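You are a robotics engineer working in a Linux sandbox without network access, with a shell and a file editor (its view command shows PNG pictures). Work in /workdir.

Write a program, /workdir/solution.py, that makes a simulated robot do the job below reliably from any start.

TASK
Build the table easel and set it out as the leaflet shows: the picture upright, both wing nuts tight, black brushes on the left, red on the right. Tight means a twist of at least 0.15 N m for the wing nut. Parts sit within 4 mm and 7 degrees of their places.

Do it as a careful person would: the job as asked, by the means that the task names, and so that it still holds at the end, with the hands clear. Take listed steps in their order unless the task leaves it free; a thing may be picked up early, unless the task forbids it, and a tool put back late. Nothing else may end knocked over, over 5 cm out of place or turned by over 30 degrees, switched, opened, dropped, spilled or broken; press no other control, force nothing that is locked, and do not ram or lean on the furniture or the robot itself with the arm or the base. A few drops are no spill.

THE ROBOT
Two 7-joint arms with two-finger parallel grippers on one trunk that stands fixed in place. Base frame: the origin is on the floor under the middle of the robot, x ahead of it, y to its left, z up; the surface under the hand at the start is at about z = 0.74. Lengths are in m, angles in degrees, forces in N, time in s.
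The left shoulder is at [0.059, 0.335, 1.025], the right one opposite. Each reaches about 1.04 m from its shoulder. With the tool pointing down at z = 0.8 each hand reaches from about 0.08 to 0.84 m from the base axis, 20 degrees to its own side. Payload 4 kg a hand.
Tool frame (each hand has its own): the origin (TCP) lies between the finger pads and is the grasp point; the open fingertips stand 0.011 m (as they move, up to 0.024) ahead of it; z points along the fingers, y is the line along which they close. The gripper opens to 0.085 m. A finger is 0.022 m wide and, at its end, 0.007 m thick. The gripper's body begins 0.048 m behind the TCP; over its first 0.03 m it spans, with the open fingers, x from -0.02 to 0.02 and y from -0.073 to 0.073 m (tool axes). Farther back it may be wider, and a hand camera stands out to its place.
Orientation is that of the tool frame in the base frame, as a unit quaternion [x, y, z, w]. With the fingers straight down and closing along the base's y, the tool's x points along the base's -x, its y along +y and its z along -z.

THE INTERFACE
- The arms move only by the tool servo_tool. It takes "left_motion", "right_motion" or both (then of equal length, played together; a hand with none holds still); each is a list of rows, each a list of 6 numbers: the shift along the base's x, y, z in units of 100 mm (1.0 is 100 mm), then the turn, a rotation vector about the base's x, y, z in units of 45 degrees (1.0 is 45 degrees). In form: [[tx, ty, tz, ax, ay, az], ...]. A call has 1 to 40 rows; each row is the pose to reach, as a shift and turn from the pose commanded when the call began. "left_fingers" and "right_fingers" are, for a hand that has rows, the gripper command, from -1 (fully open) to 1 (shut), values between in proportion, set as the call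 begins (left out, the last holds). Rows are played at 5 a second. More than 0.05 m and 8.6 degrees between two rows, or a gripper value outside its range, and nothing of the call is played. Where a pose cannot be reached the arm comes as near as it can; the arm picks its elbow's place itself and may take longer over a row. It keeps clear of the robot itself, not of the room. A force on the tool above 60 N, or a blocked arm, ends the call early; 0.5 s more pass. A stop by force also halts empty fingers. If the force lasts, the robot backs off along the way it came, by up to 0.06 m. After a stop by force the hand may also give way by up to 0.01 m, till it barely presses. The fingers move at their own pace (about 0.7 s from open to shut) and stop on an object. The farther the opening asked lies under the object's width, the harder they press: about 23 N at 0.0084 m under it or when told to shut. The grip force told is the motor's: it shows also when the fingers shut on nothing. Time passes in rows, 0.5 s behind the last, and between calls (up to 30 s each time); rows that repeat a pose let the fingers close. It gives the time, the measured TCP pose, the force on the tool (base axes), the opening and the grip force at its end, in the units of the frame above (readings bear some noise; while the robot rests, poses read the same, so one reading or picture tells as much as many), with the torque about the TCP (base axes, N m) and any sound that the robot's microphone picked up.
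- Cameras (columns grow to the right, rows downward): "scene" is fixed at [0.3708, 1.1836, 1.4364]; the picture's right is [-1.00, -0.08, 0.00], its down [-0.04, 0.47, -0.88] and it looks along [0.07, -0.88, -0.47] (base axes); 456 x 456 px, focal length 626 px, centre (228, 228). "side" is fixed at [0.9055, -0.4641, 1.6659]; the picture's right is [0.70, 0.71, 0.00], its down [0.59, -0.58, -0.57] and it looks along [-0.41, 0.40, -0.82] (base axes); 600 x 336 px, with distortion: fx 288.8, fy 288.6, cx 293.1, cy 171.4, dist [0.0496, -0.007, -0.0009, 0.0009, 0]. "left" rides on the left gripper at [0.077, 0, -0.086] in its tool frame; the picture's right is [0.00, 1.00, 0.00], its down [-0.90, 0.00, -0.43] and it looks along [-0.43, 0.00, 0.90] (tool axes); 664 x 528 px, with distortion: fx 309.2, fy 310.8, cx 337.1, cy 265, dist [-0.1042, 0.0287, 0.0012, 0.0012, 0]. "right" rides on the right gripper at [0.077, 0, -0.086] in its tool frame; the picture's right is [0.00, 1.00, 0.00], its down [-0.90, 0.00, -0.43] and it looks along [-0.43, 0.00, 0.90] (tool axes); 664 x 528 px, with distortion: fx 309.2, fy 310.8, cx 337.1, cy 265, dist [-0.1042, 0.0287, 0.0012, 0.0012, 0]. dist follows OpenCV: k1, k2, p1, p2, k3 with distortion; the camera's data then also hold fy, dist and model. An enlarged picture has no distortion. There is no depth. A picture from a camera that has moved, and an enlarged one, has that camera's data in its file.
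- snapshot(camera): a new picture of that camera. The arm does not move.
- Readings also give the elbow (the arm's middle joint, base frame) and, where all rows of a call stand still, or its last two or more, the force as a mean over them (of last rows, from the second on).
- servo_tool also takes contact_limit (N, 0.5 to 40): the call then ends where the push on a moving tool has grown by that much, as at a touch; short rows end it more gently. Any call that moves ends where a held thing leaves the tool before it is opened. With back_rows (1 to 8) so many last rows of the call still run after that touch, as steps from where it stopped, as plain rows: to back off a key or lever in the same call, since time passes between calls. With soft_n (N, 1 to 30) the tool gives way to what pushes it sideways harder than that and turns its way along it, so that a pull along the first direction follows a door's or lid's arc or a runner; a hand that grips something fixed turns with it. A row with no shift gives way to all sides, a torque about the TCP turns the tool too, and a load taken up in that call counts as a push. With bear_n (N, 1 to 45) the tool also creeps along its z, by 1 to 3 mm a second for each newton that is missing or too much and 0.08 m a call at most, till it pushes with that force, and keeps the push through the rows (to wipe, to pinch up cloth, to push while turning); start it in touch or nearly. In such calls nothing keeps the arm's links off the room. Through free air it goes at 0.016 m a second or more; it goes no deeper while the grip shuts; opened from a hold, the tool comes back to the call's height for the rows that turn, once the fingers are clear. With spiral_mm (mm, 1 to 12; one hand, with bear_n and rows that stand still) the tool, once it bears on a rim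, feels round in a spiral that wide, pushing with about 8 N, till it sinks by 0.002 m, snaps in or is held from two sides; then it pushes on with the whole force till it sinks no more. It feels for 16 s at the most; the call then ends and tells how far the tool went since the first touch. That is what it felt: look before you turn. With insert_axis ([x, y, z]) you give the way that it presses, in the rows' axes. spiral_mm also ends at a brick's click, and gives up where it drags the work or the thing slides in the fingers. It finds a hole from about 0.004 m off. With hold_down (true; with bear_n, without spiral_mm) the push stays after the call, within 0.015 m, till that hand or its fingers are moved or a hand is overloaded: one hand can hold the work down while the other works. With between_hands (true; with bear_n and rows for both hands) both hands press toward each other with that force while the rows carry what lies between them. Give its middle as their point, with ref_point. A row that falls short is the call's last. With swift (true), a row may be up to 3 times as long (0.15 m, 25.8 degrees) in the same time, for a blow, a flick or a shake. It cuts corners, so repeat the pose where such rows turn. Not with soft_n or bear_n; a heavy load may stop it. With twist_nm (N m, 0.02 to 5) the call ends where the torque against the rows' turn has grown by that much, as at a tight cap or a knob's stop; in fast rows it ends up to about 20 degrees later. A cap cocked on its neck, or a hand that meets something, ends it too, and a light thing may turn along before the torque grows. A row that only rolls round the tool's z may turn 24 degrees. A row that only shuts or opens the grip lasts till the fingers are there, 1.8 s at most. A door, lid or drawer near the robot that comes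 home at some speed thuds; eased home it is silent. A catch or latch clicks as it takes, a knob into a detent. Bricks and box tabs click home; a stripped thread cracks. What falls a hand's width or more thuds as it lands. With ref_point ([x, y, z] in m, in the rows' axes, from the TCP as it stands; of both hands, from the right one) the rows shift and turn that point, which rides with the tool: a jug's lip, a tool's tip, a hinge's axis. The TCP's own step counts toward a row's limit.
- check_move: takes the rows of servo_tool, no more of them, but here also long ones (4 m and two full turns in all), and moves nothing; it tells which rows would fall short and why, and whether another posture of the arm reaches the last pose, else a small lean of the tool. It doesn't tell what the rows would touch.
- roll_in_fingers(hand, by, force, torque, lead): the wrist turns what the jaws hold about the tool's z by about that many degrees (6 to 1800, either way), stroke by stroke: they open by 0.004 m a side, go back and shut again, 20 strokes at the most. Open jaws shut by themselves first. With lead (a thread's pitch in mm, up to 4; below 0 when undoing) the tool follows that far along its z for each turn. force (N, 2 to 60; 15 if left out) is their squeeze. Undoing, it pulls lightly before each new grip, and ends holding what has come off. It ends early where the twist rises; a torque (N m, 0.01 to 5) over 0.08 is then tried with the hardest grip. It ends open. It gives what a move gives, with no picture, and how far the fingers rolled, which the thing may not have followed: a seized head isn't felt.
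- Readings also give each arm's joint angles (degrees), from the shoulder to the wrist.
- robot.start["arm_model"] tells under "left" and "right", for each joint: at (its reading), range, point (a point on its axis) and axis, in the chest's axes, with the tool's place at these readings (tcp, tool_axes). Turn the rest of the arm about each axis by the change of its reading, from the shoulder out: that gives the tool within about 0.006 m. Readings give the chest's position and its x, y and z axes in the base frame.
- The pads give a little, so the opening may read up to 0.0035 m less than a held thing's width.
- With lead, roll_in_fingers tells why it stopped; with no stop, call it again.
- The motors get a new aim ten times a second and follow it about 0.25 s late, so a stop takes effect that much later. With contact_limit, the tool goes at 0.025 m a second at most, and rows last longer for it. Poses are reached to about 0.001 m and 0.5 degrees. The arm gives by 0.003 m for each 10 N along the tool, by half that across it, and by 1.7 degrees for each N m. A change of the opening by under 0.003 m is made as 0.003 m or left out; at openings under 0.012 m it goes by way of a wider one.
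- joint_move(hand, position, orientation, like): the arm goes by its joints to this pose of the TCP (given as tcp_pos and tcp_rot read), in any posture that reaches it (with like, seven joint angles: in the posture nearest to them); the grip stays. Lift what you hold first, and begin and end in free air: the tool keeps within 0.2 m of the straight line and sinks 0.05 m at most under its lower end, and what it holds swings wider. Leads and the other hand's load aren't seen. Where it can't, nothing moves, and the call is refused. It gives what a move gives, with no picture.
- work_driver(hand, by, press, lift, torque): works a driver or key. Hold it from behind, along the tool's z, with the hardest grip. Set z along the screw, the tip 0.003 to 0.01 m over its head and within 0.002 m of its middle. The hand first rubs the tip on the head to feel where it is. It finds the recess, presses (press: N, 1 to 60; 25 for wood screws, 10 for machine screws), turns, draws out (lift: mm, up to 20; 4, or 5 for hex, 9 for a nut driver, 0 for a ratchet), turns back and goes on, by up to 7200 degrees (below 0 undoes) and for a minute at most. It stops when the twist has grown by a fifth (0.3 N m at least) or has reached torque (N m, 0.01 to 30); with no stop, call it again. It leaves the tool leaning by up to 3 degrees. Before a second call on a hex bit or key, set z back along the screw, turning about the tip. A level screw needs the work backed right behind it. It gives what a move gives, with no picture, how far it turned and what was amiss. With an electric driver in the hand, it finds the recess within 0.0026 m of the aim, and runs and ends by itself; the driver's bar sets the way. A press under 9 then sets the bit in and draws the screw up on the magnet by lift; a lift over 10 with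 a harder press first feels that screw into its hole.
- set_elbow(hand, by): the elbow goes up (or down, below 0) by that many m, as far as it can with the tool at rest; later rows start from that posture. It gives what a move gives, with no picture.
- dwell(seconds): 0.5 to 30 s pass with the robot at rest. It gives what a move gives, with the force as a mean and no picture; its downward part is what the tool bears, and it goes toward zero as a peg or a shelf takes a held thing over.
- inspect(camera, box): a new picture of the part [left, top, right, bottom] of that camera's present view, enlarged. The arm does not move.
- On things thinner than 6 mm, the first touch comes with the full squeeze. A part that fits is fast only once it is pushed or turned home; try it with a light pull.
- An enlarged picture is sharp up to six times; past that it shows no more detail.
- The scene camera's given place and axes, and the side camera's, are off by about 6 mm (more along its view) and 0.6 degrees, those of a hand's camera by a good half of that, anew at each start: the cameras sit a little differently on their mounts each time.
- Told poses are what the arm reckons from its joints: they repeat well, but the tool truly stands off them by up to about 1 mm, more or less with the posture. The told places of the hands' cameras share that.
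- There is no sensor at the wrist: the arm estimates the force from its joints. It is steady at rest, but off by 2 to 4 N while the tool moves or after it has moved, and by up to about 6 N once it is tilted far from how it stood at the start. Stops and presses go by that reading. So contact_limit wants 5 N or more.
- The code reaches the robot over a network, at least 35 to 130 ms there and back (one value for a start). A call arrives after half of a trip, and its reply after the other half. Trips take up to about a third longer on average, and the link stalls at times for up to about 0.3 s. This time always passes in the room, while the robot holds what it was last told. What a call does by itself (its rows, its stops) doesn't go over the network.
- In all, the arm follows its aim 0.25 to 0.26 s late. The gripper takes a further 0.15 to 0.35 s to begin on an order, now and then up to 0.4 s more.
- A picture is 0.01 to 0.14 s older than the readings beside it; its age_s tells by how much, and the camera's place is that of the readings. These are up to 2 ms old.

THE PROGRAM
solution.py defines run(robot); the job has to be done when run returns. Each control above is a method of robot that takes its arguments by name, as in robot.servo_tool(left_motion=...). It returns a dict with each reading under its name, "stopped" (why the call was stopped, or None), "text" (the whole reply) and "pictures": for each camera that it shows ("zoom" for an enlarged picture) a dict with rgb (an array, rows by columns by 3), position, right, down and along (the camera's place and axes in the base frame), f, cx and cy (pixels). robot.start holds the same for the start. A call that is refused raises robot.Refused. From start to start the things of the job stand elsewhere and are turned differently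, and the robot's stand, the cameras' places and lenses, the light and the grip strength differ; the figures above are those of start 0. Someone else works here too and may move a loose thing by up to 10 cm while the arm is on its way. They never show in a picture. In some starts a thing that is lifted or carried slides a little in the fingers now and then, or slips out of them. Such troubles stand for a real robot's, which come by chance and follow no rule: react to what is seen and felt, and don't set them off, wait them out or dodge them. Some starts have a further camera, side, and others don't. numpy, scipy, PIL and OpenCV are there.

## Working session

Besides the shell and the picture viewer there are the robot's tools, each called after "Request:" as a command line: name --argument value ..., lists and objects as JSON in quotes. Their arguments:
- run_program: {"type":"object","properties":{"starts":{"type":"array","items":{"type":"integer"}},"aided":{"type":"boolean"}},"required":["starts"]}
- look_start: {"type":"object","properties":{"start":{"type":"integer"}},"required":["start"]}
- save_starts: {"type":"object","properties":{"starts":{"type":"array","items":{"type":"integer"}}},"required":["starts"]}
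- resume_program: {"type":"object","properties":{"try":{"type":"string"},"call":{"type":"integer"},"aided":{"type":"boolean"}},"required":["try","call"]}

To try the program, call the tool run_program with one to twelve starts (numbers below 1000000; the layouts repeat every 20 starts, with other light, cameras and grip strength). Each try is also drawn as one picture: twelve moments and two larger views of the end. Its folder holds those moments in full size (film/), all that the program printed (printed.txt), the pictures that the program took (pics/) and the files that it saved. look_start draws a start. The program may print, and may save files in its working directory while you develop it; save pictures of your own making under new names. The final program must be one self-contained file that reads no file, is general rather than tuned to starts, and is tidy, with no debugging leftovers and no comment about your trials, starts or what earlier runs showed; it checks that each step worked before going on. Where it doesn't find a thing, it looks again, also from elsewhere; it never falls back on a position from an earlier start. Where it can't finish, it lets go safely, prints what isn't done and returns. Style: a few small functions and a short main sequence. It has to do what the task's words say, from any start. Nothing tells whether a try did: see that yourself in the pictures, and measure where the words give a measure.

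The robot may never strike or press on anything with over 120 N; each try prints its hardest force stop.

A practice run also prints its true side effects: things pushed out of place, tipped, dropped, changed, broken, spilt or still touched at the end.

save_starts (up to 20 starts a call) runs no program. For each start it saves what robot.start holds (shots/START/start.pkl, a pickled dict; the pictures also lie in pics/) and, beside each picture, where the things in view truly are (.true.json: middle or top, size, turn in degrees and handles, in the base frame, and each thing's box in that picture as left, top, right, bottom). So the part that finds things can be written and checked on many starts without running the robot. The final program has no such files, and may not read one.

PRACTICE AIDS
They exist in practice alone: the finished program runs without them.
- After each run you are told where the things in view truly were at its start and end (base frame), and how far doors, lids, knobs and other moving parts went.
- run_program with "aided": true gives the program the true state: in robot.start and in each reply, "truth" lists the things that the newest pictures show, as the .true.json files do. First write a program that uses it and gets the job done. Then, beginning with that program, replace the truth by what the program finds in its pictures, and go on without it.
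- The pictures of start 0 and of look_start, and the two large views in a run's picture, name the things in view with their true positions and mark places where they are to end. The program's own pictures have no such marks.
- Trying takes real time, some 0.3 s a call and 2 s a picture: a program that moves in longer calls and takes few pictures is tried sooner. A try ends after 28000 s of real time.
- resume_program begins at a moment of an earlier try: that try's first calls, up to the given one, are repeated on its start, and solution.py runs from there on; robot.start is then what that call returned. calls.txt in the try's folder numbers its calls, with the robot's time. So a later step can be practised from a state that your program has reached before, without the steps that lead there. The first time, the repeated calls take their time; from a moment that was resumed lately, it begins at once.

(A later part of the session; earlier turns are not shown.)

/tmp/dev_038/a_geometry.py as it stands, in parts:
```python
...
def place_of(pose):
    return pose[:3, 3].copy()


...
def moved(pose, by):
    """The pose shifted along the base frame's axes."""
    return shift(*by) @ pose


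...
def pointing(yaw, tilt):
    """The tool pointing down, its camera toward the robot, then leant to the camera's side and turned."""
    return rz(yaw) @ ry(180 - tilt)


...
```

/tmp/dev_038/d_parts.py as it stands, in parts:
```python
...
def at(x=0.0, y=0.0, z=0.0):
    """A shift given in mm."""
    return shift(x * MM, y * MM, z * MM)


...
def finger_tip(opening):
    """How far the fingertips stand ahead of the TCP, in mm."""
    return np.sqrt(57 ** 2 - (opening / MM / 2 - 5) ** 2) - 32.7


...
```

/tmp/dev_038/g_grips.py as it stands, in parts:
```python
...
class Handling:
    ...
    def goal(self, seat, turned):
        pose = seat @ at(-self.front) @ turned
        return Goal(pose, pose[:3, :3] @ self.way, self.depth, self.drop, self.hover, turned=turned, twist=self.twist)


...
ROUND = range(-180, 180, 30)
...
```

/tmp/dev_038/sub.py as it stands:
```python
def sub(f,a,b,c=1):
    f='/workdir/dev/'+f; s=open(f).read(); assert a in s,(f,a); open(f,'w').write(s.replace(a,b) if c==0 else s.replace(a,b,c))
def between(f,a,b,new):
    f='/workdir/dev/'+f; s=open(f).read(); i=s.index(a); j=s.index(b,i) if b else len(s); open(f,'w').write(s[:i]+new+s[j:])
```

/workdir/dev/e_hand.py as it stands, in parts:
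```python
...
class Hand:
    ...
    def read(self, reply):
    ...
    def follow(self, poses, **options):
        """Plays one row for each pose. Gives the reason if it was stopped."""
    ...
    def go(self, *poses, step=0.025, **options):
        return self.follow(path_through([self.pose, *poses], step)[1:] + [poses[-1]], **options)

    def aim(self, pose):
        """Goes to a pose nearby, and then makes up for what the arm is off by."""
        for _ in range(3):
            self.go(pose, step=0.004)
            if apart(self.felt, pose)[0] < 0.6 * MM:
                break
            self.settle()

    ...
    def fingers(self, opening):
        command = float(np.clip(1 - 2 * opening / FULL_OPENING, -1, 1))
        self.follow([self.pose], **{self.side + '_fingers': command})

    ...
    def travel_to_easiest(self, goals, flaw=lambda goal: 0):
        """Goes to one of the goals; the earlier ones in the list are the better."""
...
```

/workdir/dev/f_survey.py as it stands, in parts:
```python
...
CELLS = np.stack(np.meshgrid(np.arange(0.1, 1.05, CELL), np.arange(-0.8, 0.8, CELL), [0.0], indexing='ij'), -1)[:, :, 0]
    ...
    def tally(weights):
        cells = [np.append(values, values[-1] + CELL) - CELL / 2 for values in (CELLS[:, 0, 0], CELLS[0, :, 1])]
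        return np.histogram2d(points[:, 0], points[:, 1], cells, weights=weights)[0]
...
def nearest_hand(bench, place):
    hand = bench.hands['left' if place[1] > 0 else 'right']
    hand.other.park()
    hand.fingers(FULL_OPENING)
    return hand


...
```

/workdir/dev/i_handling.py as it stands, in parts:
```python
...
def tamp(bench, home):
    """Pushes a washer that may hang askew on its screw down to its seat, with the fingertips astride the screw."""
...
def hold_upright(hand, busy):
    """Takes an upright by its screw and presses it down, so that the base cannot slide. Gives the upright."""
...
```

View /tmp/a.png

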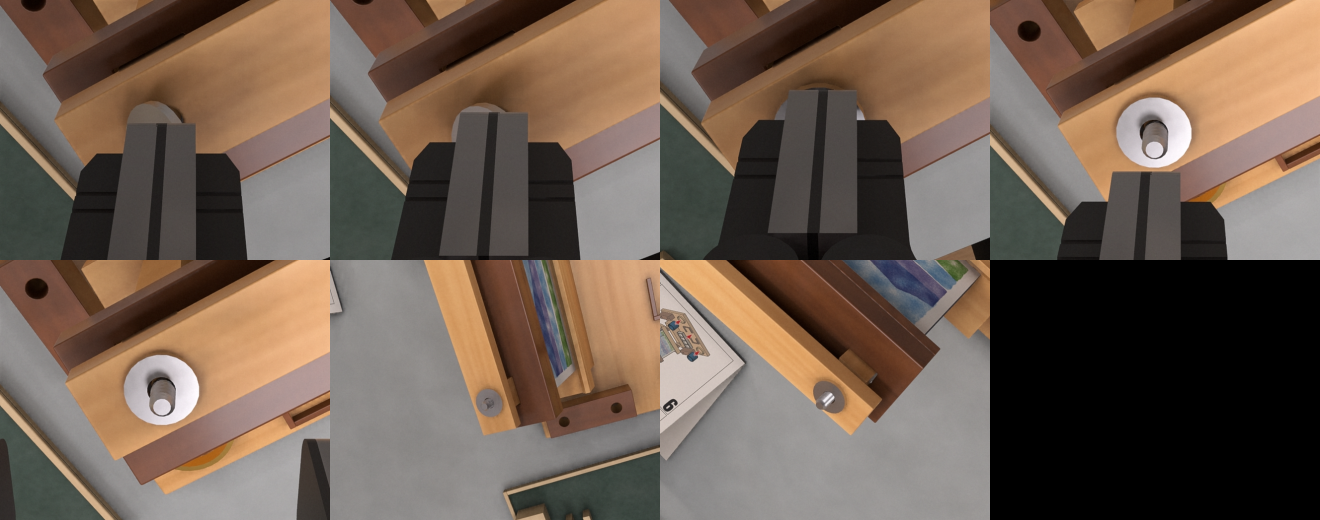

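```bash
cd /workdir; cat dev/main.py; cat dev/i_handling.py
```

```text
def body(bench):
    try:
        if not bench.parts:
            find_kit(bench); checkpoint(bench,'survey'); bring_within_reach(bench); checkpoint(bench,'near')
        for step in STEPS[:UPTO]:
            do_step(bench, *step)
        UPTO or look_over(bench); print('all done'); trace('ALL DONE')
    except Trouble as trouble:
        print('Stopped:', trouble, [kind for kind, _, seat in STEPS if not is_done(bench, seat)][:1]); trace('STOPPED', trouble)
    for hand in bench.hands.values():
        stand_clear(hand)
def run(robot): dev_run(robot, body, RESUME)
RESUME=('038_start131',572)
UPTO=10


# ----------------------------------------------------------------------------------------------
# Taking a part and putting it in its seat
# ----------------------------------------------------------------------------------------------
PECKS = 1.3 * np.array([(0, 0), (1, 0), (-1, 0), (0, 0), (0, 1), (0, -1), (2, 0), (-2, 0), (1, 1), (0, 0), (-1, -1), (1, -1),
                        (-1, 1), (0, 2), (0, -2), (0, 0), (3, 0), (-3, 0)])     # in mm: along the line of sight, and across it


def touch_floor(hand, pose):
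    """Lowers the fingertips till the floor holds them back. Gives the pose at the height where it does."""
    for depth in (4, 5.5, 7, 8.5):
        hand.go(moved(pose, -depth * MM * Z), step=1.5 * MM)
        if hand.felt[2, 3] - hand.pose[2, 3] > 1.6 * MM:
            break
    trace('floor', depth, (place_of(hand.felt) - place_of(pose)) * 1000, hand.force)
    return moved(pose, (hand.felt[2, 3] - pose[2, 3]) * Z)


def grasp(hand, part, grip, then):
    """Shuts the fingers on the part with that grip, if it can in a posture that serves for the poses in then too."""
    hand.other.park()
    hand.fingers(grip.open)
    ready, *later = taking(part, grip)
    hand.mind_surroundings()
    alone, both = (hand.chain.effort([ready, *later, *more], hand.joints) for more in ([], then))
    part.failed.append(grip.pose)
    hand.travel(ready, later + then * bool(both < alone + 3))
    view = hand.look(np.r_[corners_of(part.boxes), around(shift(*part.middle), 0.02)])
    enough = 0.45 if part.kind == 'base' else 0.6 + CHANCE.get(part.kind, 0) * (2.2 if len(part.failed) == 1 else 1)
    if see_lying(hand.bench, part, view) < enough:
        part.failed[-1] = np.eye(4)
        raise Lost(part)
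    part.lay, taken = part.pose, part.pose @ grip.pose
    hand.aim(taken @ shift(z=-0.03))
    if hand.creep(taken @ at(z=-3 * grip.grounded), taken[:3, 2], 0.005, 8) > 2.5 * MM:
        trace('met something')
        raise Lost(part)
    if grip.grounded:
        taken = touch_floor(hand, taken)
        hand.go(taken)
    hand.fingers(0)
    trace('gripped', hand.opening * 1000, grip.width * 1000, hand.force)
    off = inv(hand.felt) @ taken
    hold = shift(*place_of(off) * (1, 0, 1)) @ ry(turn_of(off)[1]) @ inv(grip.pose)
    if hand.has_rolled(part, grip.width) and not grip.blind:
        hand.catch(part, moved(hold, 9 * MM * hand.felt[2, :3]), grip.width)
    if not (2 * MM if grip.blind else grip.width - 3.5 * MM) < hand.opening < grip.width + 2.5 * MM:
        hand.fingers(max(grip.open, hand.opening + 0.006))
        raise Lost(part)
    hand.pick_up(part, hold, grip.blind)


def take(hand, part, grip, then):
    """Grasps the part and lifts it. One that has often failed to come is slid elsewhere instead."""
    if len(part.failed) % 4 == 3:
        push(hand.bench, part)
    grasp(hand, part, grip, then)
    lifted = moved(hand.pose, HANDLING[part.kind].lift * Z)
    hand.go(lifted, step=0.008)
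    height = corners_of(part.boxes)[:, 2].min()
    see_held(hand)
    part.failed.pop()
    if corners_of(part.boxes)[:, 2].min() < height - 5 * MM:
        hand.go(moved(lifted, (height - corners_of(part.boxes)[:, 2].min()) * Z), step=0.008)


def push(bench, part):
    """Slides a part that cannot be taken where it lies: from behind it, or with the fingertips on top of it."""
    _, hand, opening, poses, after = plan_push(bench, part, bool(part.failed))
    part.failed.append(np.eye(4))
    if not hand:
        raise Lost(part)
    hand.other.park()
    hand.fingers(opening or 0)
    hand.travel(poses[0], poses[1:])
    if hand.creep(poses[1], poses[1][:3, 2], 0.005, 8) < 4 * MM:
        if opening is None:
            bearing = {'bear_n': 7, 'insert_axis': [0, 0, -1]}
            hand.follow([poses[2]] * 10, **bearing)
            hand.go(moved(hand.pose, place_of(poses[-1]) - place_of(poses[2])), step=0.004, **bearing)
            trace('dragged', place_of(hand.felt) * 1000, place_of(poses[-1]) * 1000, hand.force)
        else:
            hand.go(*poses[2:], step=0.005, contact_limit=12)
        part.pose = part.lay = moved(after, (place_of(hand.felt) - place_of(poses[-1])) * (1, 1, 0))
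        hand.go(moved(hand.felt, place_of(poses[1]) - place_of(poses[2])))
    hand.back_off(0.04)
    raise Lost(part)


def draw_near(bench):
    """Slides the base a little toward the robot."""
    base = bench.base
    things = np.concatenate([bench.screens(base), bench.clutter])
    ways = [-distance * rz(yaw)[:3, 0] for distance in (0.042, 0.03, 0.018) for yaw in (0, -20, 20, -40, 40)]
    goals = [Goal(moved(base.pose, way), hover=0, cost=100 * (0.042 + way[0])) for way in ways
             if all(clearance(moved(base.pose, share * way) @ base.shape.boxes, things) > 6 * MM for share in (0.33, 0.67, 1))]
    _, hand, grip, goal = plan(bench, base, lambda grip: goals)
    if hand:
        way = place_of(goal.pose) - place_of(base.pose)
        grasp(hand, base, grip, [goal.pose @ grip.pose])
        hand.load = None
        hand.go(moved(hand.pose, way), step=0.004, contact_limit=30)
        base.pose = hand.felt @ hand.hold
        hand.let_go()
        hand.back_off(0.04)
        find_easel(hand)


def bring(hand, goal):
    """Takes the load toward its goal and stops in free air; by a new way if it has slid."""
    for _ in range(3):
        poses = placing(goal, hand.grip)
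        hand.travel(poses[0], poses[1:], short=True)
        if not see_held(hand):
            return
    raise Trouble(f'the {hand.load.kind} keeps sliding')


def step_aside(hand, mouth, distance):
    """Takes the load a step aside, to where the camera sees the most of what lies round the mouth of its seat."""
    gap, things, shape = hand.gap_finder(), hand.bench.screens(*hand.bench.built), shape_of(hand.bench.built, mouth, 2 * distance)
    carried = np.concatenate([gripper_boxes(round(hand.opening, 3))[:11], hand.hold @ hand.load.shape.boxes])
    least = min(gap(hand.pose) - MM, 0.008)

    def merit(pose):
        hand.lens.told = pose @ CAMERA
        seen = len(hand.lens.contour(shape, mouth, np.concatenate([things, pose @ carried]))[0])
        return seen / np.linalg.norm(place_of(hand.lens.told) - place_of(mouth)) ** 2

    steps = [moved(hand.pose, distance * rz(hand.yaw + angle)[:3, 0] + 0.012 * Z) for angle in range(0, 360, 45)]
    for pose in sorted(steps, key=merit, reverse=True):
        clear = all(gap(other) > least for other in line(hand.pose, pose, 0.008))
        if clear and hand.chain.track(hand.joints, [pose])[1][0] < np.inf:
            trace('aside', place_of(inv(hand.pose) @ pose) * 1000)
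            return hand.go(pose, step=0.012)


def line_up(hand, seat, turned):
    """Finds the seat from where the load hovers and from a step aside, and brings the load up to it. Gives its goal."""
    bench, how = hand.bench, HANDLING[hand.load.kind]
    goal = how.goal(seat_of(bench, seat), turned)
    hover, mouth = placing(goal, hand.grip)[0], goal.short(goal.depth)
    hand.go(hover, step=0.012)
    views = [hand.look_past_load()]
    step_aside(hand, mouth, how.peek)
    see_held(hand)
    views.append(hand.look_past_load(np.r_[corners_of(mouth @ hand.load.shape.boxes), around(mouth, 1.25 * how.peek)]))
    if see_easel(bench, *views) < 0.4:
        raise Trouble('the easel is not where it was')
    see_group(bench, views, bench.built, mouth, (0.5, 0.5, 0.5, 0.04, 0.04, 0.3), radius=0.085)
    if hand.load.kind in ON_STUD:
        see_stud(bench, views[1], seat)
    goal = how.goal(seat_of(bench, seat), turned)
    hand.go(placing(goal, hand.grip)[0], step=0.012)
    hand.go(goal.short(goal.depth + 6 * MM) @ inv(hand.hold), step=0.006)
    trace('lined', inv(mouth) @ goal.short(goal.depth))
    return goal


def way_left(hand, goal):
    return (place_of(goal.pose) - place_of(hand.load.pose)) @ goal.way


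def feed(hand, goal, short, step, limit):
    """Moves the load toward its goal till that much is left or it is held up. Gives the way that is left."""
    left = short + hand.creep(goal.short(short) @ inv(hand.hold), goal.way, step, limit)
    trace('feed', left * 1000, inv(goal.pose) @ hand.load.pose)
    return left


def feel_stud(hand, goal):
    """Touches the screw's tip with the load's rim, right by a finger, and corrects the goal along the line of sight."""
    aside = copy.copy(goal)
    aside.pose = moved(goal.pose, 3.8 * MM * hand.felt[:3, 1])
    hand.go(aside.short(goal.depth + 4 * MM) @ inv(hand.hold), step=0.002)
    higher = feed(hand, aside, goal.depth - 7 * MM, 0.7 * MM, 6) - goal.depth
    hand.go(aside.short(goal.depth + higher + 3 * MM) @ inv(hand.hold), step=0.002)
    sight = place_of(hand.felt @ CAMERA) - place_of(goal.short(goal.depth))
    trace('tip', higher * 1000)
    if higher > -3 * MM:
        goal.pose = moved(goal.pose, -sight * higher / (sight @ goal.way))


def shove(hand, pose, way, limit):
    """Pushes the tool along the way to the pose with up to limit N, making up for the arm's give. Then it eases off."""
    calm, trim = hand.force, np.zeros(3)
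    give = hand.chain.give(hand.joints, way)
    for _ in range(40):
        error = place_of(pose) - place_of(hand.felt)
        left, push = error @ way, (calm - hand.force) @ way
        if left < 0.3 * MM or push > limit:
            break
        trim += 0.3 * (error - left * way)
        ahead = (place_of(hand.pose) - place_of(pose)) @ way + min(left + 1.5 * MM, 3 * MM)
        if hand.go(moved(pose, ahead * way + trim + (give - (give @ way) * way) * (push + 2) * (push > 1.5)), step=2 * MM):
            raise Trouble('the push was stopped')
    trace('shove', left * 1000, push, (error - left * way) * 1000, calm - hand.force - push * way)
    hand.go(hand.felt, step=3 * MM)
    return left


def has_entered(hand, goal):
    """Tries the mouth of the seat with the load."""
    if hand.load.kind == 'peg':
        left = shove(hand, goal.short(13 * MM) @ inv(hand.hold), goal.way, 18)
        see_held(hand)
        return left < 3 * MM and way_left(hand, goal) < 18 * MM
    inside = max(goal.depth - 11 * MM, goal.drop)
    feed(hand, goal, inside, 0.7 * MM, 6)
    if hand.load.kind not in ON_STUD:
        see_held(hand)
    return way_left(hand, goal) < inside + 2.5 * MM and apart(goal.pose, hand.load.pose)[1] < 2.5


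def enter(hand, seat, turned):
    """Gets the load into the mouth of its seat, pecking round where it should be if need be. Gives its goal."""
    for count, peck in enumerate(PECKS):
        if count % 6 == 3 and hand.load.kind in ('ledge', 'clamp bar', 'head rail'):
            look_across(hand.other)
        if count % 3 == 0:
            seen = line_up(hand, seat, turned)
            if hand.load.kind in ON_STUD:
                feel_stud(hand, seen)
            aside = unit(np.cross(seen.way, place_of(seen.short(seen.depth)) - place_of(hand.felt @ CAMERA)))
        goal = copy.copy(seen)
        goal.pose = moved(seen.pose, peck @ [np.cross(aside, seen.way), aside] * MM)
        hand.aim(goal.short(goal.depth + 3 * MM) @ inv(hand.hold))
        trace('peck', count)
        if has_entered(hand, goal):
            return goal
        hand.go(moved(hand.felt, (way_left(hand, goal) - goal.depth - 4 * MM) * goal.way), step=0.003)
        if hand.load.kind in ON_STUD:
            see_held(hand)
    raise Trouble(f'the {hand.load.kind} did not enter its seat')


def slide_home(hand, goal):
    """Takes a load that has entered its seat the rest of the way, a piece at a time, and keeps it straight."""
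    for _ in range(7):
        if way_left(hand, goal) < goal.drop + 7 * MM:
            return feed(hand, goal, goal.drop or -3 * MM, 0.7 * MM, 5)
        feed(hand, goal, max(way_left(hand, goal) - 0.045, goal.drop + 4 * MM), 3 * MM, 8)
        see_held(hand)
    raise Trouble(f'the {hand.load.kind} stuck on its way')


def press_peg_home(hand, seat):
    """Pushes on the peg's head with the leading edge of the shut fingertips, till it meets the upright."""
    home = seat_of(hand.bench, seat)
    way, slant = home[:3, 0], shift(*carry(home, -0.016 * X) - place_of(hand.pose)) @ hand.pose
    pushing = slant @ at(11, 0, -finger_tip(0) + 1)
    hand.go(moved(hand.pose, -0.02 * way), step=0.008)
    hand.go(moved(pushing, -0.027 * way), step=0.008)
    hand.fingers(0)
    for limit in (25, 38):
        if shove(hand, moved(pushing, 6 * MM * way), way, limit) < 6.5 * MM:
            break
    hand.go(moved(hand.pose, -0.008 * way))
    hand.fingers(0.03)


def tamp(bench, home):
    """Pushes a washer that may hang askew on its screw down to its seat, with the fingertips astride the screw."""
    hand = nearest_hand(bench, place_of(home))
    hand.fingers(0.007)
    hand.travel_to_easiest([home @ at(z=50) @ pointing(yaw, tilt) @ at(-8 * np.sign(tilt), 0, -finger_tip(0.007))
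                            for tilt in (0, -15, 15, -30) for yaw in ROUND])
    above = hand.pose
    hand.aim(moved(above, -0.028 * home[:3, 2]))
    hand.creep(moved(above, -0.047 * home[:3, 2]), -home[:3, 2], 2 * MM, 8)
    hand.go(above, step=0.008)


def hold_upright(hand, busy):
    """Takes an upright by its screw and presses it down, so that the base cannot slide. Gives the upright."""
    hand.fingers(0.024)
    hand.mind_surroundings()
    for _, upright, grip in ways_to_hold(hand, busy, 100)[:6]:
        route = hand.best_route(upright.pose @ at(z=55) @ grip, [upright.pose @ grip])
        if route:
            break
    else:
        trace('hold', hand.side, np.inf)
        raise Trouble('there is no room to hold the easel')
    trace('hold', hand.side, _, upright.seat[1, 3], grip)
    hand.drive(*route)
    see_easel(hand.bench, hand.look())
    hand.go(upright.pose @ at(z=30) @ grip, upright.pose @ at(z=4) @ grip, step=0.008)
    hand.fingers(0)
    hand.follow([hand.pose] * 8, bear_n=34, hold_down=True, insert_axis=(-upright.pose[:3, 2]).tolist())
    trace('holding', hand.opening * 1000, hand.force, inv(upright.pose) @ hand.felt @ inv(grip))
    return upright


def leave_upright(hand, upright):
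    """Takes the spring out of the arm before the fingers open, lest they plunge, and lifts them off the screw."""
    up = upright.pose[:3, 2]
    for _ in range(8):
        if hand.force @ up > 4:
            hand.go(moved(hand.pose, max(2, 0.4 * hand.force @ up) * MM * up))
    trace('unloaded', hand.force @ up, inv(upright.pose) @ hand.felt)
    hand.pose = hand.felt
    hand.fingers(0.032)
    hand.go(moved(hand.pose, 0.055 * up), step=0.01)
    hand.settle()


def seat_peg(hand, seat, turned):
    """Sets the peg into its hole and presses it home, while the other hand holds the easel."""
    upright = hold_upright(hand.other, placing(HANDLING['peg'].goal(seat_of(hand.bench, seat), turned), hand.grip))
    try:
        enter(hand, seat, turned)
        hand.let_go()
        press_peg_home(hand, seat)
    finally:
        leave_upright(hand.other, upright)


def put_in(hand, seat, turned):
    """Takes the load to its seat and leaves it there. If that does not work, it draws the load back."""
    bench, part, how = hand.bench, hand.load, HANDLING[hand.load.kind]
    hand.misses += 1
    bring(hand, how.goal(seat_of(bench, seat), turned))
    if see_easel(bench, hand.look_past_load()) < 0.4:
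        find_easel(hand)
        bring(hand, how.goal(seat_of(bench, seat), turned))
    goal = how.goal(seat_of(bench, seat), turned)
    hand.go(placing(goal, hand.grip)[0], step=0.015)
    checkpoint(hand.bench, 'hover ' + part.kind)
    try:
        if part.kind == 'nut':
            start_thread(hand, enter(hand, seat, turned))
        elif part.kind == 'peg':
            seat_peg(hand, seat, turned)
        else:
            slide_home(hand, enter(hand, seat, turned))
            hand.let_go()
    except Trouble:
        if hand.load:
            back = max(0, goal.depth + goal.hover - way_left(hand, goal))
            hand.go(moved(hand.felt, -back * goal.way), step=0.004, contact_limit=15)
        raise
    hand.back_off(0.04)
    part.seat = seat
    if part.kind != 'nut':
        part.pose = seat_of(bench, seat) @ (np.eye(4) if part.kind == 'picture' else turned)


def set_down(hand, goal):
    """Leaves the load at a free place."""
    part = hand.load
    bring(hand, goal)
    hand.go(placing(goal, hand.grip)[0], step=0.015)
    feed(hand, goal, 0, 2 * MM, 5)
    hand.let_go()
    hand.back_off(0.04)
    part.pose = part.lay = goal.pose if goal.turned is None else goal.turned
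    part.failed = []
```

```bash
cd /workdir; cat dev/main_t.py; wc -l dev/[a-z]_*.py; cat dev/build.sh dev/final.sh
```

```text
def body(bench):
    part=bench.lost.pop(); bench.parts.append(part); home=seat_of(bench,STEPS[8][2]); part.pose=home
    hand = nearest_hand(bench, place_of(home))
    hand.fingers(0)
    hand.travel_to_easiest([home @ at(z=50) @ pointing(yaw, tilt) @ at(-4 * np.sign(tilt), 0, -finger_tip(0))
                            for tilt in (0, -8, 8, -16, 16) for yaw in ROUND], lambda goal: 2*apart(goal, goal)[0] + 20*(1+goal[:3,2]@home[:3,2]))
    above = hand.pose
    def rep(): hand.look(around(home,0.025)); trace('at',inv(home)@hand.felt@at(z=finger_tip(0)),hand.opening*1000,hand.force); print(LOGF[-1])
    hand.aim(moved(above, -0.028 * home[:3, 2])); rep()
    hand.go(moved(above, -0.036 * home[:3, 2]),step=.002); rep()
    hand.follow([hand.pose]*3, bear_n=4, spiral_mm=4, insert_axis=(-home[:3,2]).tolist()); print(LOGF[-1][:400]); rep()
    hand.go(above,step=.008); rep()
    hand.fingers(.05); rep()
    print(is_at_seat(bench,part))
def run(robot): dev_run(robot, body, ('038_start131',572))
   245 dev/a_geometry.py
   212 dev/b_view.py
   110 dev/c_kin.py
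   202 dev/d_parts.py
   437 dev/e_hand.py
   279 dev/f_survey.py
   365 dev/g_grips.py
   175 dev/h_seeing.py
   359 dev/i_handling.py
   147 dev/j_nuts.py
   229 dev/k_job.py
  2760 total
#!/bin/bash
# dev build: sources + tracing harness + the given main
cd /workdir; cat dev/[a-z]_*.py dev/devtail.py ${1:-dev/main.py} > solution.py; python3 -c "import ast;ast.parse(open('solution.py').read())"; python3 -m pyflakes solution.py 2>/dev/null | grep -v "imported but\|redefinition" | head
#!/bin/bash
# final.sh out : the program without the tracing lines
cat /workdir/dev/[a-z]_*.py | grep -Ev '^\s*(trace|checkpoint)\(' > ${1:-/tmp/final.py}
```

```bash
cd /workdir; cat > /tmp/ed.py <<'EOF'
exec(open('dev/sub.py').read())
between('i_handling.py','def tamp(bench, home):','def hold_upright(', '''def tamp(bench, home):
    """Rubs a washer that may hang askew on the tip of its screw with the shut fingertips, till it drops to its seat."""
    hand, up = nearest_hand(bench, place_of(home)), home[:3, 2]
    hand.fingers(0)
    hand.travel_to_easiest([home @ at(z=50) @ pointing(yaw, tilt) @ at(-4 * np.sign(tilt), 0, -finger_tip(0))
                            for tilt in (0, -8, 8, -16, 16) for yaw in ROUND], lambda goal: 20 * (1 + goal[:3, 2] @ up))
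    above = hand.pose
    hand.aim(moved(above, -0.028 * up))
    hand.go(moved(above, -0.036 * up), step=0.002)
    hand.follow([hand.pose] * 3, bear_n=4, spiral_mm=4, insert_axis=(-up).tolist())
    hand.go(above, step=0.008)


''')
EOF
cat dev/sub.py; python3 /tmp/ed.py; sed -n '/^def tamp/,/^def hold_upright/p' dev/i_handling.py; sed -i "s/^RESUME=.*/RESUME=None/; s/^UPTO=.*/UPTO=None/" dev/main.py; tail -3 dev/main.py; cat dev/k_job.py
```

```text
def sub(f,a,b,c=1):
    f='/workdir/dev/'+f; s=open(f).read(); assert a in s,(f,a); open(f,'w').write(s.replace(a,b) if c==0 else s.replace(a,b,c))
def between(f,a,b,new):
    f='/workdir/dev/'+f; s=open(f).read(); i=s.index(a); j=s.index(b,i) if b else len(s); open(f,'w').write(s[:i]+new+s[j:])
def tamp(bench, home):
    """Rubs a washer that may hang askew on the tip of its screw with the shut fingertips, till it drops to its seat."""
    hand, up = nearest_hand(bench, place_of(home)), home[:3, 2]
    hand.fingers(0)
    hand.travel_to_easiest([home @ at(z=50) @ pointing(yaw, tilt) @ at(-4 * np.sign(tilt), 0, -finger_tip(0))
                            for tilt in (0, -8, 8, -16, 16) for yaw in ROUND], lambda goal: 20 * (1 + goal[:3, 2] @ up))
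    above = hand.pose
    hand.aim(moved(above, -0.028 * up))
    hand.go(moved(above, -0.036 * up), step=0.002)
    hand.follow([hand.pose] * 3, bear_n=4, spiral_mm=4, insert_axis=(-up).tolist())
    hand.go(above, step=0.008)


def hold_upright(hand, busy):
def run(robot): dev_run(robot, body, RESUME)
RESUME=None
UPTO=None


# ----------------------------------------------------------------------------------------------
# The job
# ----------------------------------------------------------------------------------------------
PATIENCE = 45       # how many moves a step may take
FAR = 0.545         # with the base farther ahead than this, the arms barely reach down on the wing nuts

# The leaflet's steps: the kind of part, its colour, and its seat in the base's frame.
STEPS = [
    ('upright', None, FOOT @ at(0, -60)), ('upright', None, FOOT @ at(0, 60)),
    ('peg', None, FOOT @ at(-9, 60, 50)), ('peg', None, FOOT @ at(-9, -60, 50)),
    ('ledge', None, FOOT @ at(-7, 0, 57)), ('picture', None, FOOT @ at(-15.5, 0, 73)),
    ('clamp bar', None, FOOT @ at(-7, 0, 178)), ('head rail', None, FOOT @ at(0, 0, 205)),
    ('washer', None, FOOT @ at(0, 60, 215)), ('washer', None, FOOT @ at(0, -60, 215)),
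    ('nut', None, FOOT @ at(0, 60, 217)), ('nut', None, FOOT @ at(0, -60, 217)),
    ('palette', None, at(-64.2, 0, 18.4)), ('pot', None, at(-62.2, 112.2, 18.4)), ('pot', None, at(-62.2, -112.2, 18.4)),
    ('brush', 'black', at(72, 128.2, 18.4)), ('brush', 'black', at(18, 128.2, 18.4)),
    ('brush', 'red', at(72, -128.2, 18.4)), ('brush', 'red', at(18, -128.2, 18.4)),
]


def bring_within_reach(bench):
    """Draws a base that stands far off nearer, for the sake of the wing nuts. The job can go on without."""
    if bench.base.pose[0, 3] > FAR:
        with contextlib.suppress(Trouble):
            draw_near(bench)
        free_hands(bench)


def loose_parts(bench, kind, colour):
    """The parts of that kind that are still to be built in. If none is known, one is searched for."""
    parts = [part for part in bench.all(kind) if part.seat is None and part.colour == colour]
    if not parts:
        near = bench.all('small tray')[0] if kind in LOOSE else bench.base
        parts = [Part(kind, find(bench, kind, place_of(near.pose), bench.strays))]
        parts[0].colour = colour
        bench.add(parts[0])
    return parts


def refind(bench, part, seat):
    """Looks for a part that slipped or has been moved: in its seat, where it lay, and then round where it was last."""
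    last, part.fast = part.middle, False
    bench.parts.append(part)
    if seat is not None:
        home = seat_of(bench, seat)
        if np.linalg.norm(np.cross(place_of(part.pose) - place_of(home), home[:3, :3] @ HANDLING[part.kind].way)) < 0.012:
            part.pose, part.seat = home @ at(z=4 * (part.kind == 'nut')), seat
            if part.kind == 'washer':
                tamp(bench, home)
            if is_at_seat(bench, part):
                return
    part.pose, part.seat, enough = part.lay, None, PLAIN + CHANCE.get(part.kind, 0)
    if np.linalg.norm((part.middle - last)[:2]) < 0.06 and see_lying(bench, part, view_of(bench, part)) > enough:
        return
    bench.parts.remove(part)
    near, support = np.array([*last[:2], TABLE]), 0
    if FOOTPRINTS[part.kind][1] < 100:
        with contextlib.suppress(Trouble):
            pose, support = examine(bench, part.kind, shift(*near))
    part.pose = pose if support > PLAIN else find(bench, part.kind, near)
    part.lay, part.failed = part.pose, part.failed * bool(apart(part.pose, part.lay)[0] < 0.01)
    bench.add(part)


def in_the_way(bench, part, seat):
    """A loose pot or nut without which the part could go to the seat, or None."""
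    for other in [other for other in bench.parts if other.kind in LOOSE and other.seat is None and other is not part]:
        bench.parts.remove(other)
        hand = plan_seat(bench, part, seat_of(bench, seat))[1]
        bench.parts.append(other)
        if hand:
            return other
    return None


def set_aside(bench, part, seat, holder):
    """Sets a part down elsewhere: if it is wanted for a seat, in a handier way for that."""
    _, hand, grip, goal = plan_rest(bench, part, seat if seat is None else seat_of(bench, seat), holder)
    if not (hand or holder):
        if part.kind == 'picture':
            raise Missing('the picture lies where no hand can take it')
        return push(bench, part)
    if not hand:
        _, hand, grip, goal = plan_release(bench, holder)
    if not hand:
        raise Trouble(f'there is no place within reach for the {part.kind}')
    if not holder:
        take(hand, part, grip, placing(goal, grip))
    set_down(hand, goal)
    checkpoint(bench, 'set down ' + part.kind)


def move_part(bench, parts, seat, holder):
    """Puts one of the parts in the seat or, if no grip serves for that, sets it or what hinders it aside."""
    plans = [(plan_seat(bench, part, seat_of(bench, seat), holder), part) for part in parts]
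    (_, hand, grip, goal), part = min(plans, key=lambda option: option[0][0])
    if hand and not (holder and holder.misses > 1):
        if not holder:
            take(hand, part, grip, placing(goal, grip))
        return put_in(hand, seat, goal.turned)
    hindrance = None if holder else in_the_way(bench, part, seat)
    return set_aside(bench, hindrance, None, None) if hindrance else set_aside(bench, part, seat, holder)


def make_fast(bench, part):
    """Tightens a nut. Any other part is checked by eye: from where the hand is or, in doubt, from two sides."""
    hand = min(bench.hands.values(), key=lambda hand: np.linalg.norm(place_of(hand.felt) - part.middle))
    if part.kind == 'nut':
        run_down(bench, part, hand)
    elif not (part.kind != 'picture' and plainly_sits(bench, part, hand.look()) or is_at_seat(bench, part)):
        raise Lost(part)
    part.fast = part.seat is not None
    checkpoint(bench, 'done ' + part.kind)


def advance(bench, kind, colour, seat):
    """Does the next thing that one of the leaflet's steps needs."""
    holder = next((hand for hand in bench.hands.values() if hand.load), None)
    if holder:
        see_held(holder)
        if holder.load.kind == kind:
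            move_part(bench, [holder.load], seat, holder)
        else:
            set_aside(bench, holder.load, None, holder)
    elif bench.lost:
        part = bench.lost.pop()
        refind(bench, part, seat if part.kind == kind else None)
    elif bench.seated(seat):
        make_fast(bench, bench.seated(seat))
    else:
        move_part(bench, loose_parts(bench, kind, colour), seat, None)


def free_hands(bench):
    """After a trouble: draws the hands back from whatever they are near."""
    for hand in bench.hands.values():
        hand.pose = hand.felt
        if hand.gap_finder()(hand.pose) < ROOM - 5 * MM:
            if hand.load:
                hand.go(moved(hand.pose, 0.015 * Z), step=0.005, contact_limit=12)
            else:
                hand.fingers(max(hand.opening, 0.024))
                hand.back_off(0.04)


def untangle(bench):
    """Parks the hands in whichever order works, at the last through strained postures too."""
    for bearable, hand in itertools.product((BEARABLE, 2 * BEARABLE, np.inf), bench.hands.values()):
        hand.bearable = bearable
        try:
            with contextlib.suppress(Cramped):
                hand.park()
        finally:
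            hand.bearable = BEARABLE


def is_done(bench, seat):
    return bool(bench.seated(seat)) and bench.seated(seat).fast


def do_step(bench, kind, colour, seat):
    """Works on one of the leaflet's steps till it is done."""
    troubles, shaken = [], False
    for _ in range(PATIENCE):
        if is_done(bench, seat):
            return
        try:
            if shaken:
                shaken = False
                free_hands(bench)
                if isinstance(troubles[-1], Cramped):
                    untangle(bench)
            advance(bench, kind, colour, seat)
        except Trouble as trouble:
            trace('TROUBLE', kind, trouble)
            troubles, shaken = troubles + [trouble], True
            if sum(isinstance(other, Missing) for other in troubles) > 2:
                raise
            if isinstance(trouble, Lost) and trouble.part in bench.parts:
                bench.parts.remove(trouble.part)
                bench.lost.append(trouble.part)
            checkpoint(bench, 'trouble')
    raise troubles[-1] if troubles else Trouble(f'the {kind} could not be brought to its seat')


def look_over(bench):
    """Checks once more the parts that merely stand in their seats, and puts back any that has left it."""
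    for kind, colour, seat in sorted(STEPS, key=lambda step: step[2][1, 3]):
        if kind in ('palette', 'pot', 'brush'):
            bench.seated(seat).fast = False
            do_step(bench, kind, colour, seat)
    picture = bench.all('picture')[0]
    seat, seen = picture.seat, is_at_seat(bench, picture)
    picture.seat, picture.fast = seat, seen and abs((inv(seat_of(bench, seat)) @ picture.pose)[1, 3]) < 4 * MM
    if not picture.fast:
        raise Trouble('the picture has shifted under the clamp bar')


def stand_clear(hand):
    """Sets down what the hand may still hold, and takes it away from the work."""
    bench = hand.bench
    for _ in range(3):
        try:
            free_hands(bench)
            if hand.load:
                lowered = Goal(moved(hand.load.pose, (TABLE - corners_of(hand.load.boxes)[:, 2].min()) * Z))
                goal = plan(bench, hand.load, rest_goals(bench, hand.load), hand)[3] or plan_release(bench, hand)[3]
                set_down(hand, goal or lowered)
            return hand.park()
        except Trouble as trouble:
            print(f'The {hand.side} hand: {trouble}.')
            with contextlib.suppress(Trouble):
                untangle(bench)


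def run(robot):
    bench = Bench(robot)
    try:
        find_kit(bench)
        bring_within_reach(bench)
        for step in STEPS:
            do_step(bench, *step)
        look_over(bench)
    except Trouble as trouble:
        print(f'Stopped: {trouble}. Not done:', ', '.join(kind for kind, _, seat in STEPS if not is_done(bench, seat)))
    for hand in bench.hands.values():
        stand_clear(hand)
```

```bash
cd /workdir; bash dev/build.sh; bash dev/final.sh; python3 dev/lint.py /tmp/final.py | tail; sed -n 1,30p dev/offsim.py | cut -c1-200; ls shots | tr '\n' ' '
```

```text
unused top ['run']
unused methods []
unused attrs set()
unused in plan_rest {'hand'}
unused in plan_release {'grip'}
longest [(25, 'recognise'), (26, 'plan'), (26, 'refine'), (27, 'put_in'), (27, 'see_easel'), (30, 'grasp')] wide [1340]
# offline kinematic run of the whole job: offsim.py [-v] n..
import sys; A=sys.argv[1:]; __name__='x'
exec(open('/workdir/dev/plantest.py').read()); exec(open('/workdir/dev/fake.py').read())
SEED=int(os.environ.get('SEED',0)); NUTS=pickle.load(open('/workdir/dev/nuts.pkl','rb')) if os.path.exists('/workdir/dev/nuts.pkl') else {}
Hand.look=_look; checkpoint=lambda *a:0; LOG=[]
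def trace(*a):
    LOG.append(a)
    if '-v' in A and a[0] in ('plan','TROUBLE','hold','short','stroke'): print('  ',*map(fmt,a))
refine=lambda views,shape,pose,*a,**k:(pose,1.0); relocate=refine
see_stud=lambda *a:0; see_nut=lambda *a:90
_press=press_peg_home
def press_peg_home(*a):
    OUT.append('hold %s%.1f'%[l for l in LOG if l[0]=='hold'][-1][1:3]+'%+.0f'%([l for l in LOG if l[0]=='hold'][-1][3]*100))
    try: _press(*a)
    except Lost: pass
def tighten(fork): OUT.append('fork %s%.0f'%(fork.hand.side[0],np.linalg.norm(fork.lean))); return True
PLACES={0:[(.405,-.238),(.487,-.478)],1:[(.32,-.215),(.37,-.42)],2:[(.475,-.347),(.415,-.545)],5:[(.33,-.275),(.275,-.213)],6:[(.44,-.497),(.32,-.397)],12:[(.455,-.64),(.24,-.372)],16:[(.2,-.263),(.20
View.__init__.__defaults__; _take=take
def take(hand,part,grip,then):
    _f=hand.fingers
    def f(o):
        if o==0: R.width[hand.side]=grip.width
        _f(o)
    hand.fingers=f
    try: _take(hand,part,grip,then)
    finally: del hand.fingers
    OUT.append('%s %s%.1f'%(part.kind[:3],hand.side[0],[l for l in LOG if l[0]=='plan' and len(l)>5 and l[5] is grip.pose][-1][2]))
_drive=Hand.drive
def drive(self,*a):
    gap=self.gap_finder(); g=[]; R.watch=lambda s,T:g.append(gap(T)); _drive(self,*a); R.watch=None
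0 1 10 11 12 13 14 15 16 17 18 19 2 3 4 5 6 7 8 9 
```

```bash
cd /workdir; sed -n 1340p /tmp/final.py; (timeout 500 python3 dev/offsim.py 0 3 7 2>&1 | cut -c1-420) & (timeout 500 python3 dev/offsim.py 10 14 18 2>&1 | cut -c1-420); wait
```

```text
    votes /= 1 + 3 * cv2.blur(tally(~low * (gaps > 0.015) * 1.0), (35, 35)) + (np.linalg.norm((CELLS - near)[..., :2], axis=2) / 0.5) ** 2
0 cpu 55 sim 1110 swing 136 calls 750 pull [0. 0.] upr l1.8 upr l1.6 peg r3.4 hold left1.6+6 peg r2.6 hold left1.8+6 led l3.0 pic l0.4 cla l1.0 hea l1.2 was r1.3 was r1.1 nut r5.2 nut r3.5 fork l8 fork l8 nut r6.2 nut r2.7 fork r16 fork r16 pal r1.3 pot r1.6 pot r1.1 bru l3.1 bru r2.7 bru r0.9 bru r0.5
3 cpu 106 sim 1157 swing 164 calls 777 pull [0. 0.] upr l1.9 upr l2.0 peg r7.1 hold left2.7-6 peg l7.4 hold right1.6-6 led l2.5 pic l0.5 cla l1.6 hea l2.0 was r1.1 was r1.4 nut r10.5 nut r5.4 nut l2.1 fork l8 fork l8 nut r5.1 nut r1.2 fork r4 fork r4 pal r1.4 pot r1.2 pot r0.9 bru r2.7 bru r3.4 bru r1.4 bru r0.8
7 cpu 67 sim 1153 swing 145 calls 766 pull [0. 0.] upr l2.1 upr l1.6 peg r4.6 hold left3.1-6 peg r4.9 hold left1.7+6 led l4.6 pic l0.6 cla l1.2 hea l1.8 was r1.1 was r1.3 nut r5.6 nut r3.1 fork r12 nut r4.6 nut r1.5 fork r8 fork r8 pal r1.2 pot r1.4 [gap -4] pot r1.2 T:there is no room for the hand T:there is no room for the hand pot l2.3 bru r2.6 bru r3.0 bru r1.2 bru r0.5
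10 cpu 97 sim 1145 swing 146 calls 772 pull [0. 0.] upr l1.9 upr l1.7 peg r3.8 hold left2.7+6 peg r2.8 hold left1.7+6 led l2.5 pic l0.4 cla l1.2 hea l1.4 was r1.3 was r1.3 nut r6.6 nut r2.9 fork l12 fork l12 nut r11.2 nut r5.8 nut r2.3 fork r12 pal r0.9 pot r1.0 pot r1.3 bru l3.5 bru r3.4 bru r0.9 bru r0.3
14 cpu 107 sim 1146 swing 154 calls 771 pull [0. 0.] upr l1.7 upr l2.1 peg r4.2 hold left1.2+6 peg r3.2 hold left1.2+6 led l3.2 pic l0.5 cla l0.8 hea l1.2 was r1.4 was r1.6 nut r9.6 nut l5.4 fork l4 nut r15.0 nut r10.2 nut r5.3 fork r12 pal r1.8 pot r2.1 pot r0.8 bru l3.4 bru r4.4 bru r1.1 bru r0.6
18 cpu 56 sim 1130 swing 120 calls 762 pull [-42.  -0.] upr l2.1 upr l1.7 peg r4.6 hold left2.6+6 peg r3.7 hold left1.8+6 led l3.0 pic l0.5 cla l1.4 hea l1.5 was r1.2 was r1.4 nut r6.4 nut r3.2 fork l12 fork l12 nut r6.2 nut r2.1 fork r12 fork r12 pal r1.0 pot r1.4 pot r1.0 bru r2.5 bru r2.8 bru r1.2 bru r0.5
```

```bash
cd /workdir; grep -n -B8 -A6 "votes /= 1 + 3" dev/f_survey.py
```

```text
133-def leads(bench, kind, points, near, count):
134-    """Places where points of the part's colour make a patch of about its size, with nothing tall on it."""
135-    def tally(weights):
136-        cells = [np.append(values, values[-1] + CELL) - CELL / 2 for values in (CELLS[:, 0, 0], CELLS[0, :, 1])]
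137-        return np.histogram2d(points[:, 0], points[:, 1], cells, weights=weights)[0]
138-    low, gaps = points[:, 2] < TABLE + 0.075, bench.distances(points)
139-    weights = low * np.clip(gaps / 0.012 - 0.25, 0, 1) ** 2 * (0.06 + chroma_match(kind, points[:, 3:]))
140-    votes = np.minimum(cv2.GaussianBlur(tally(weights), (0, 0), 1.5), 1)
141:    votes /= 1 + 3 * cv2.blur(tally(~low * (gaps > 0.015) * 1.0), (35, 35)) + (np.linalg.norm((CELLS - near)[..., :2], axis=2) / 0.5) ** 2
142-    width, length = FOOTPRINTS[kind]
143-    return rectangles(votes, np.array([width + 8, length + 8]) * MM, 0.02, range(0, 180, 6 if length > 100 else 45), count)
144-
145-
146-def bedded(bench, frame, length):
147-    """The frame raised and sloped so that a thing of that length along its y lies on whatever is there."""
```

```bash
cd /workdir; cat > /tmp/ed.py <<'EOF'
exec(open('dev/sub.py').read())
sub('f_survey.py',"""    votes /= 1 + 3 * cv2.blur(tally(~low * (gaps > 0.015) * 1.0), (35, 35)) + (np.linalg.norm((CELLS - near)[..., :2], axis=2) / 0.5) ** 2
""","""    tall = cv2.blur(tally(~low * (gaps > 0.015) * 1.0), (35, 35))
    votes /= 1 + 3 * tall + (np.linalg.norm((CELLS - near)[..., :2], axis=2) / 0.5) ** 2
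""")
EOF
python3 /tmp/ed.py; bash dev/build.sh; bash dev/final.sh; python3 dev/lint.py /tmp/final.py | tail -1; rm -rf /tmp/dev_043; cp -r dev /tmp/dev_043; df -h /workdir | tail -1
```

```text
longest [(25, 'recognise'), (26, 'plan'), (26, 'refine'), (27, 'put_in'), (27, 'see_easel'), (30, 'grasp')] wide []
/dev/vda        252G   15G   67G  18% /
```

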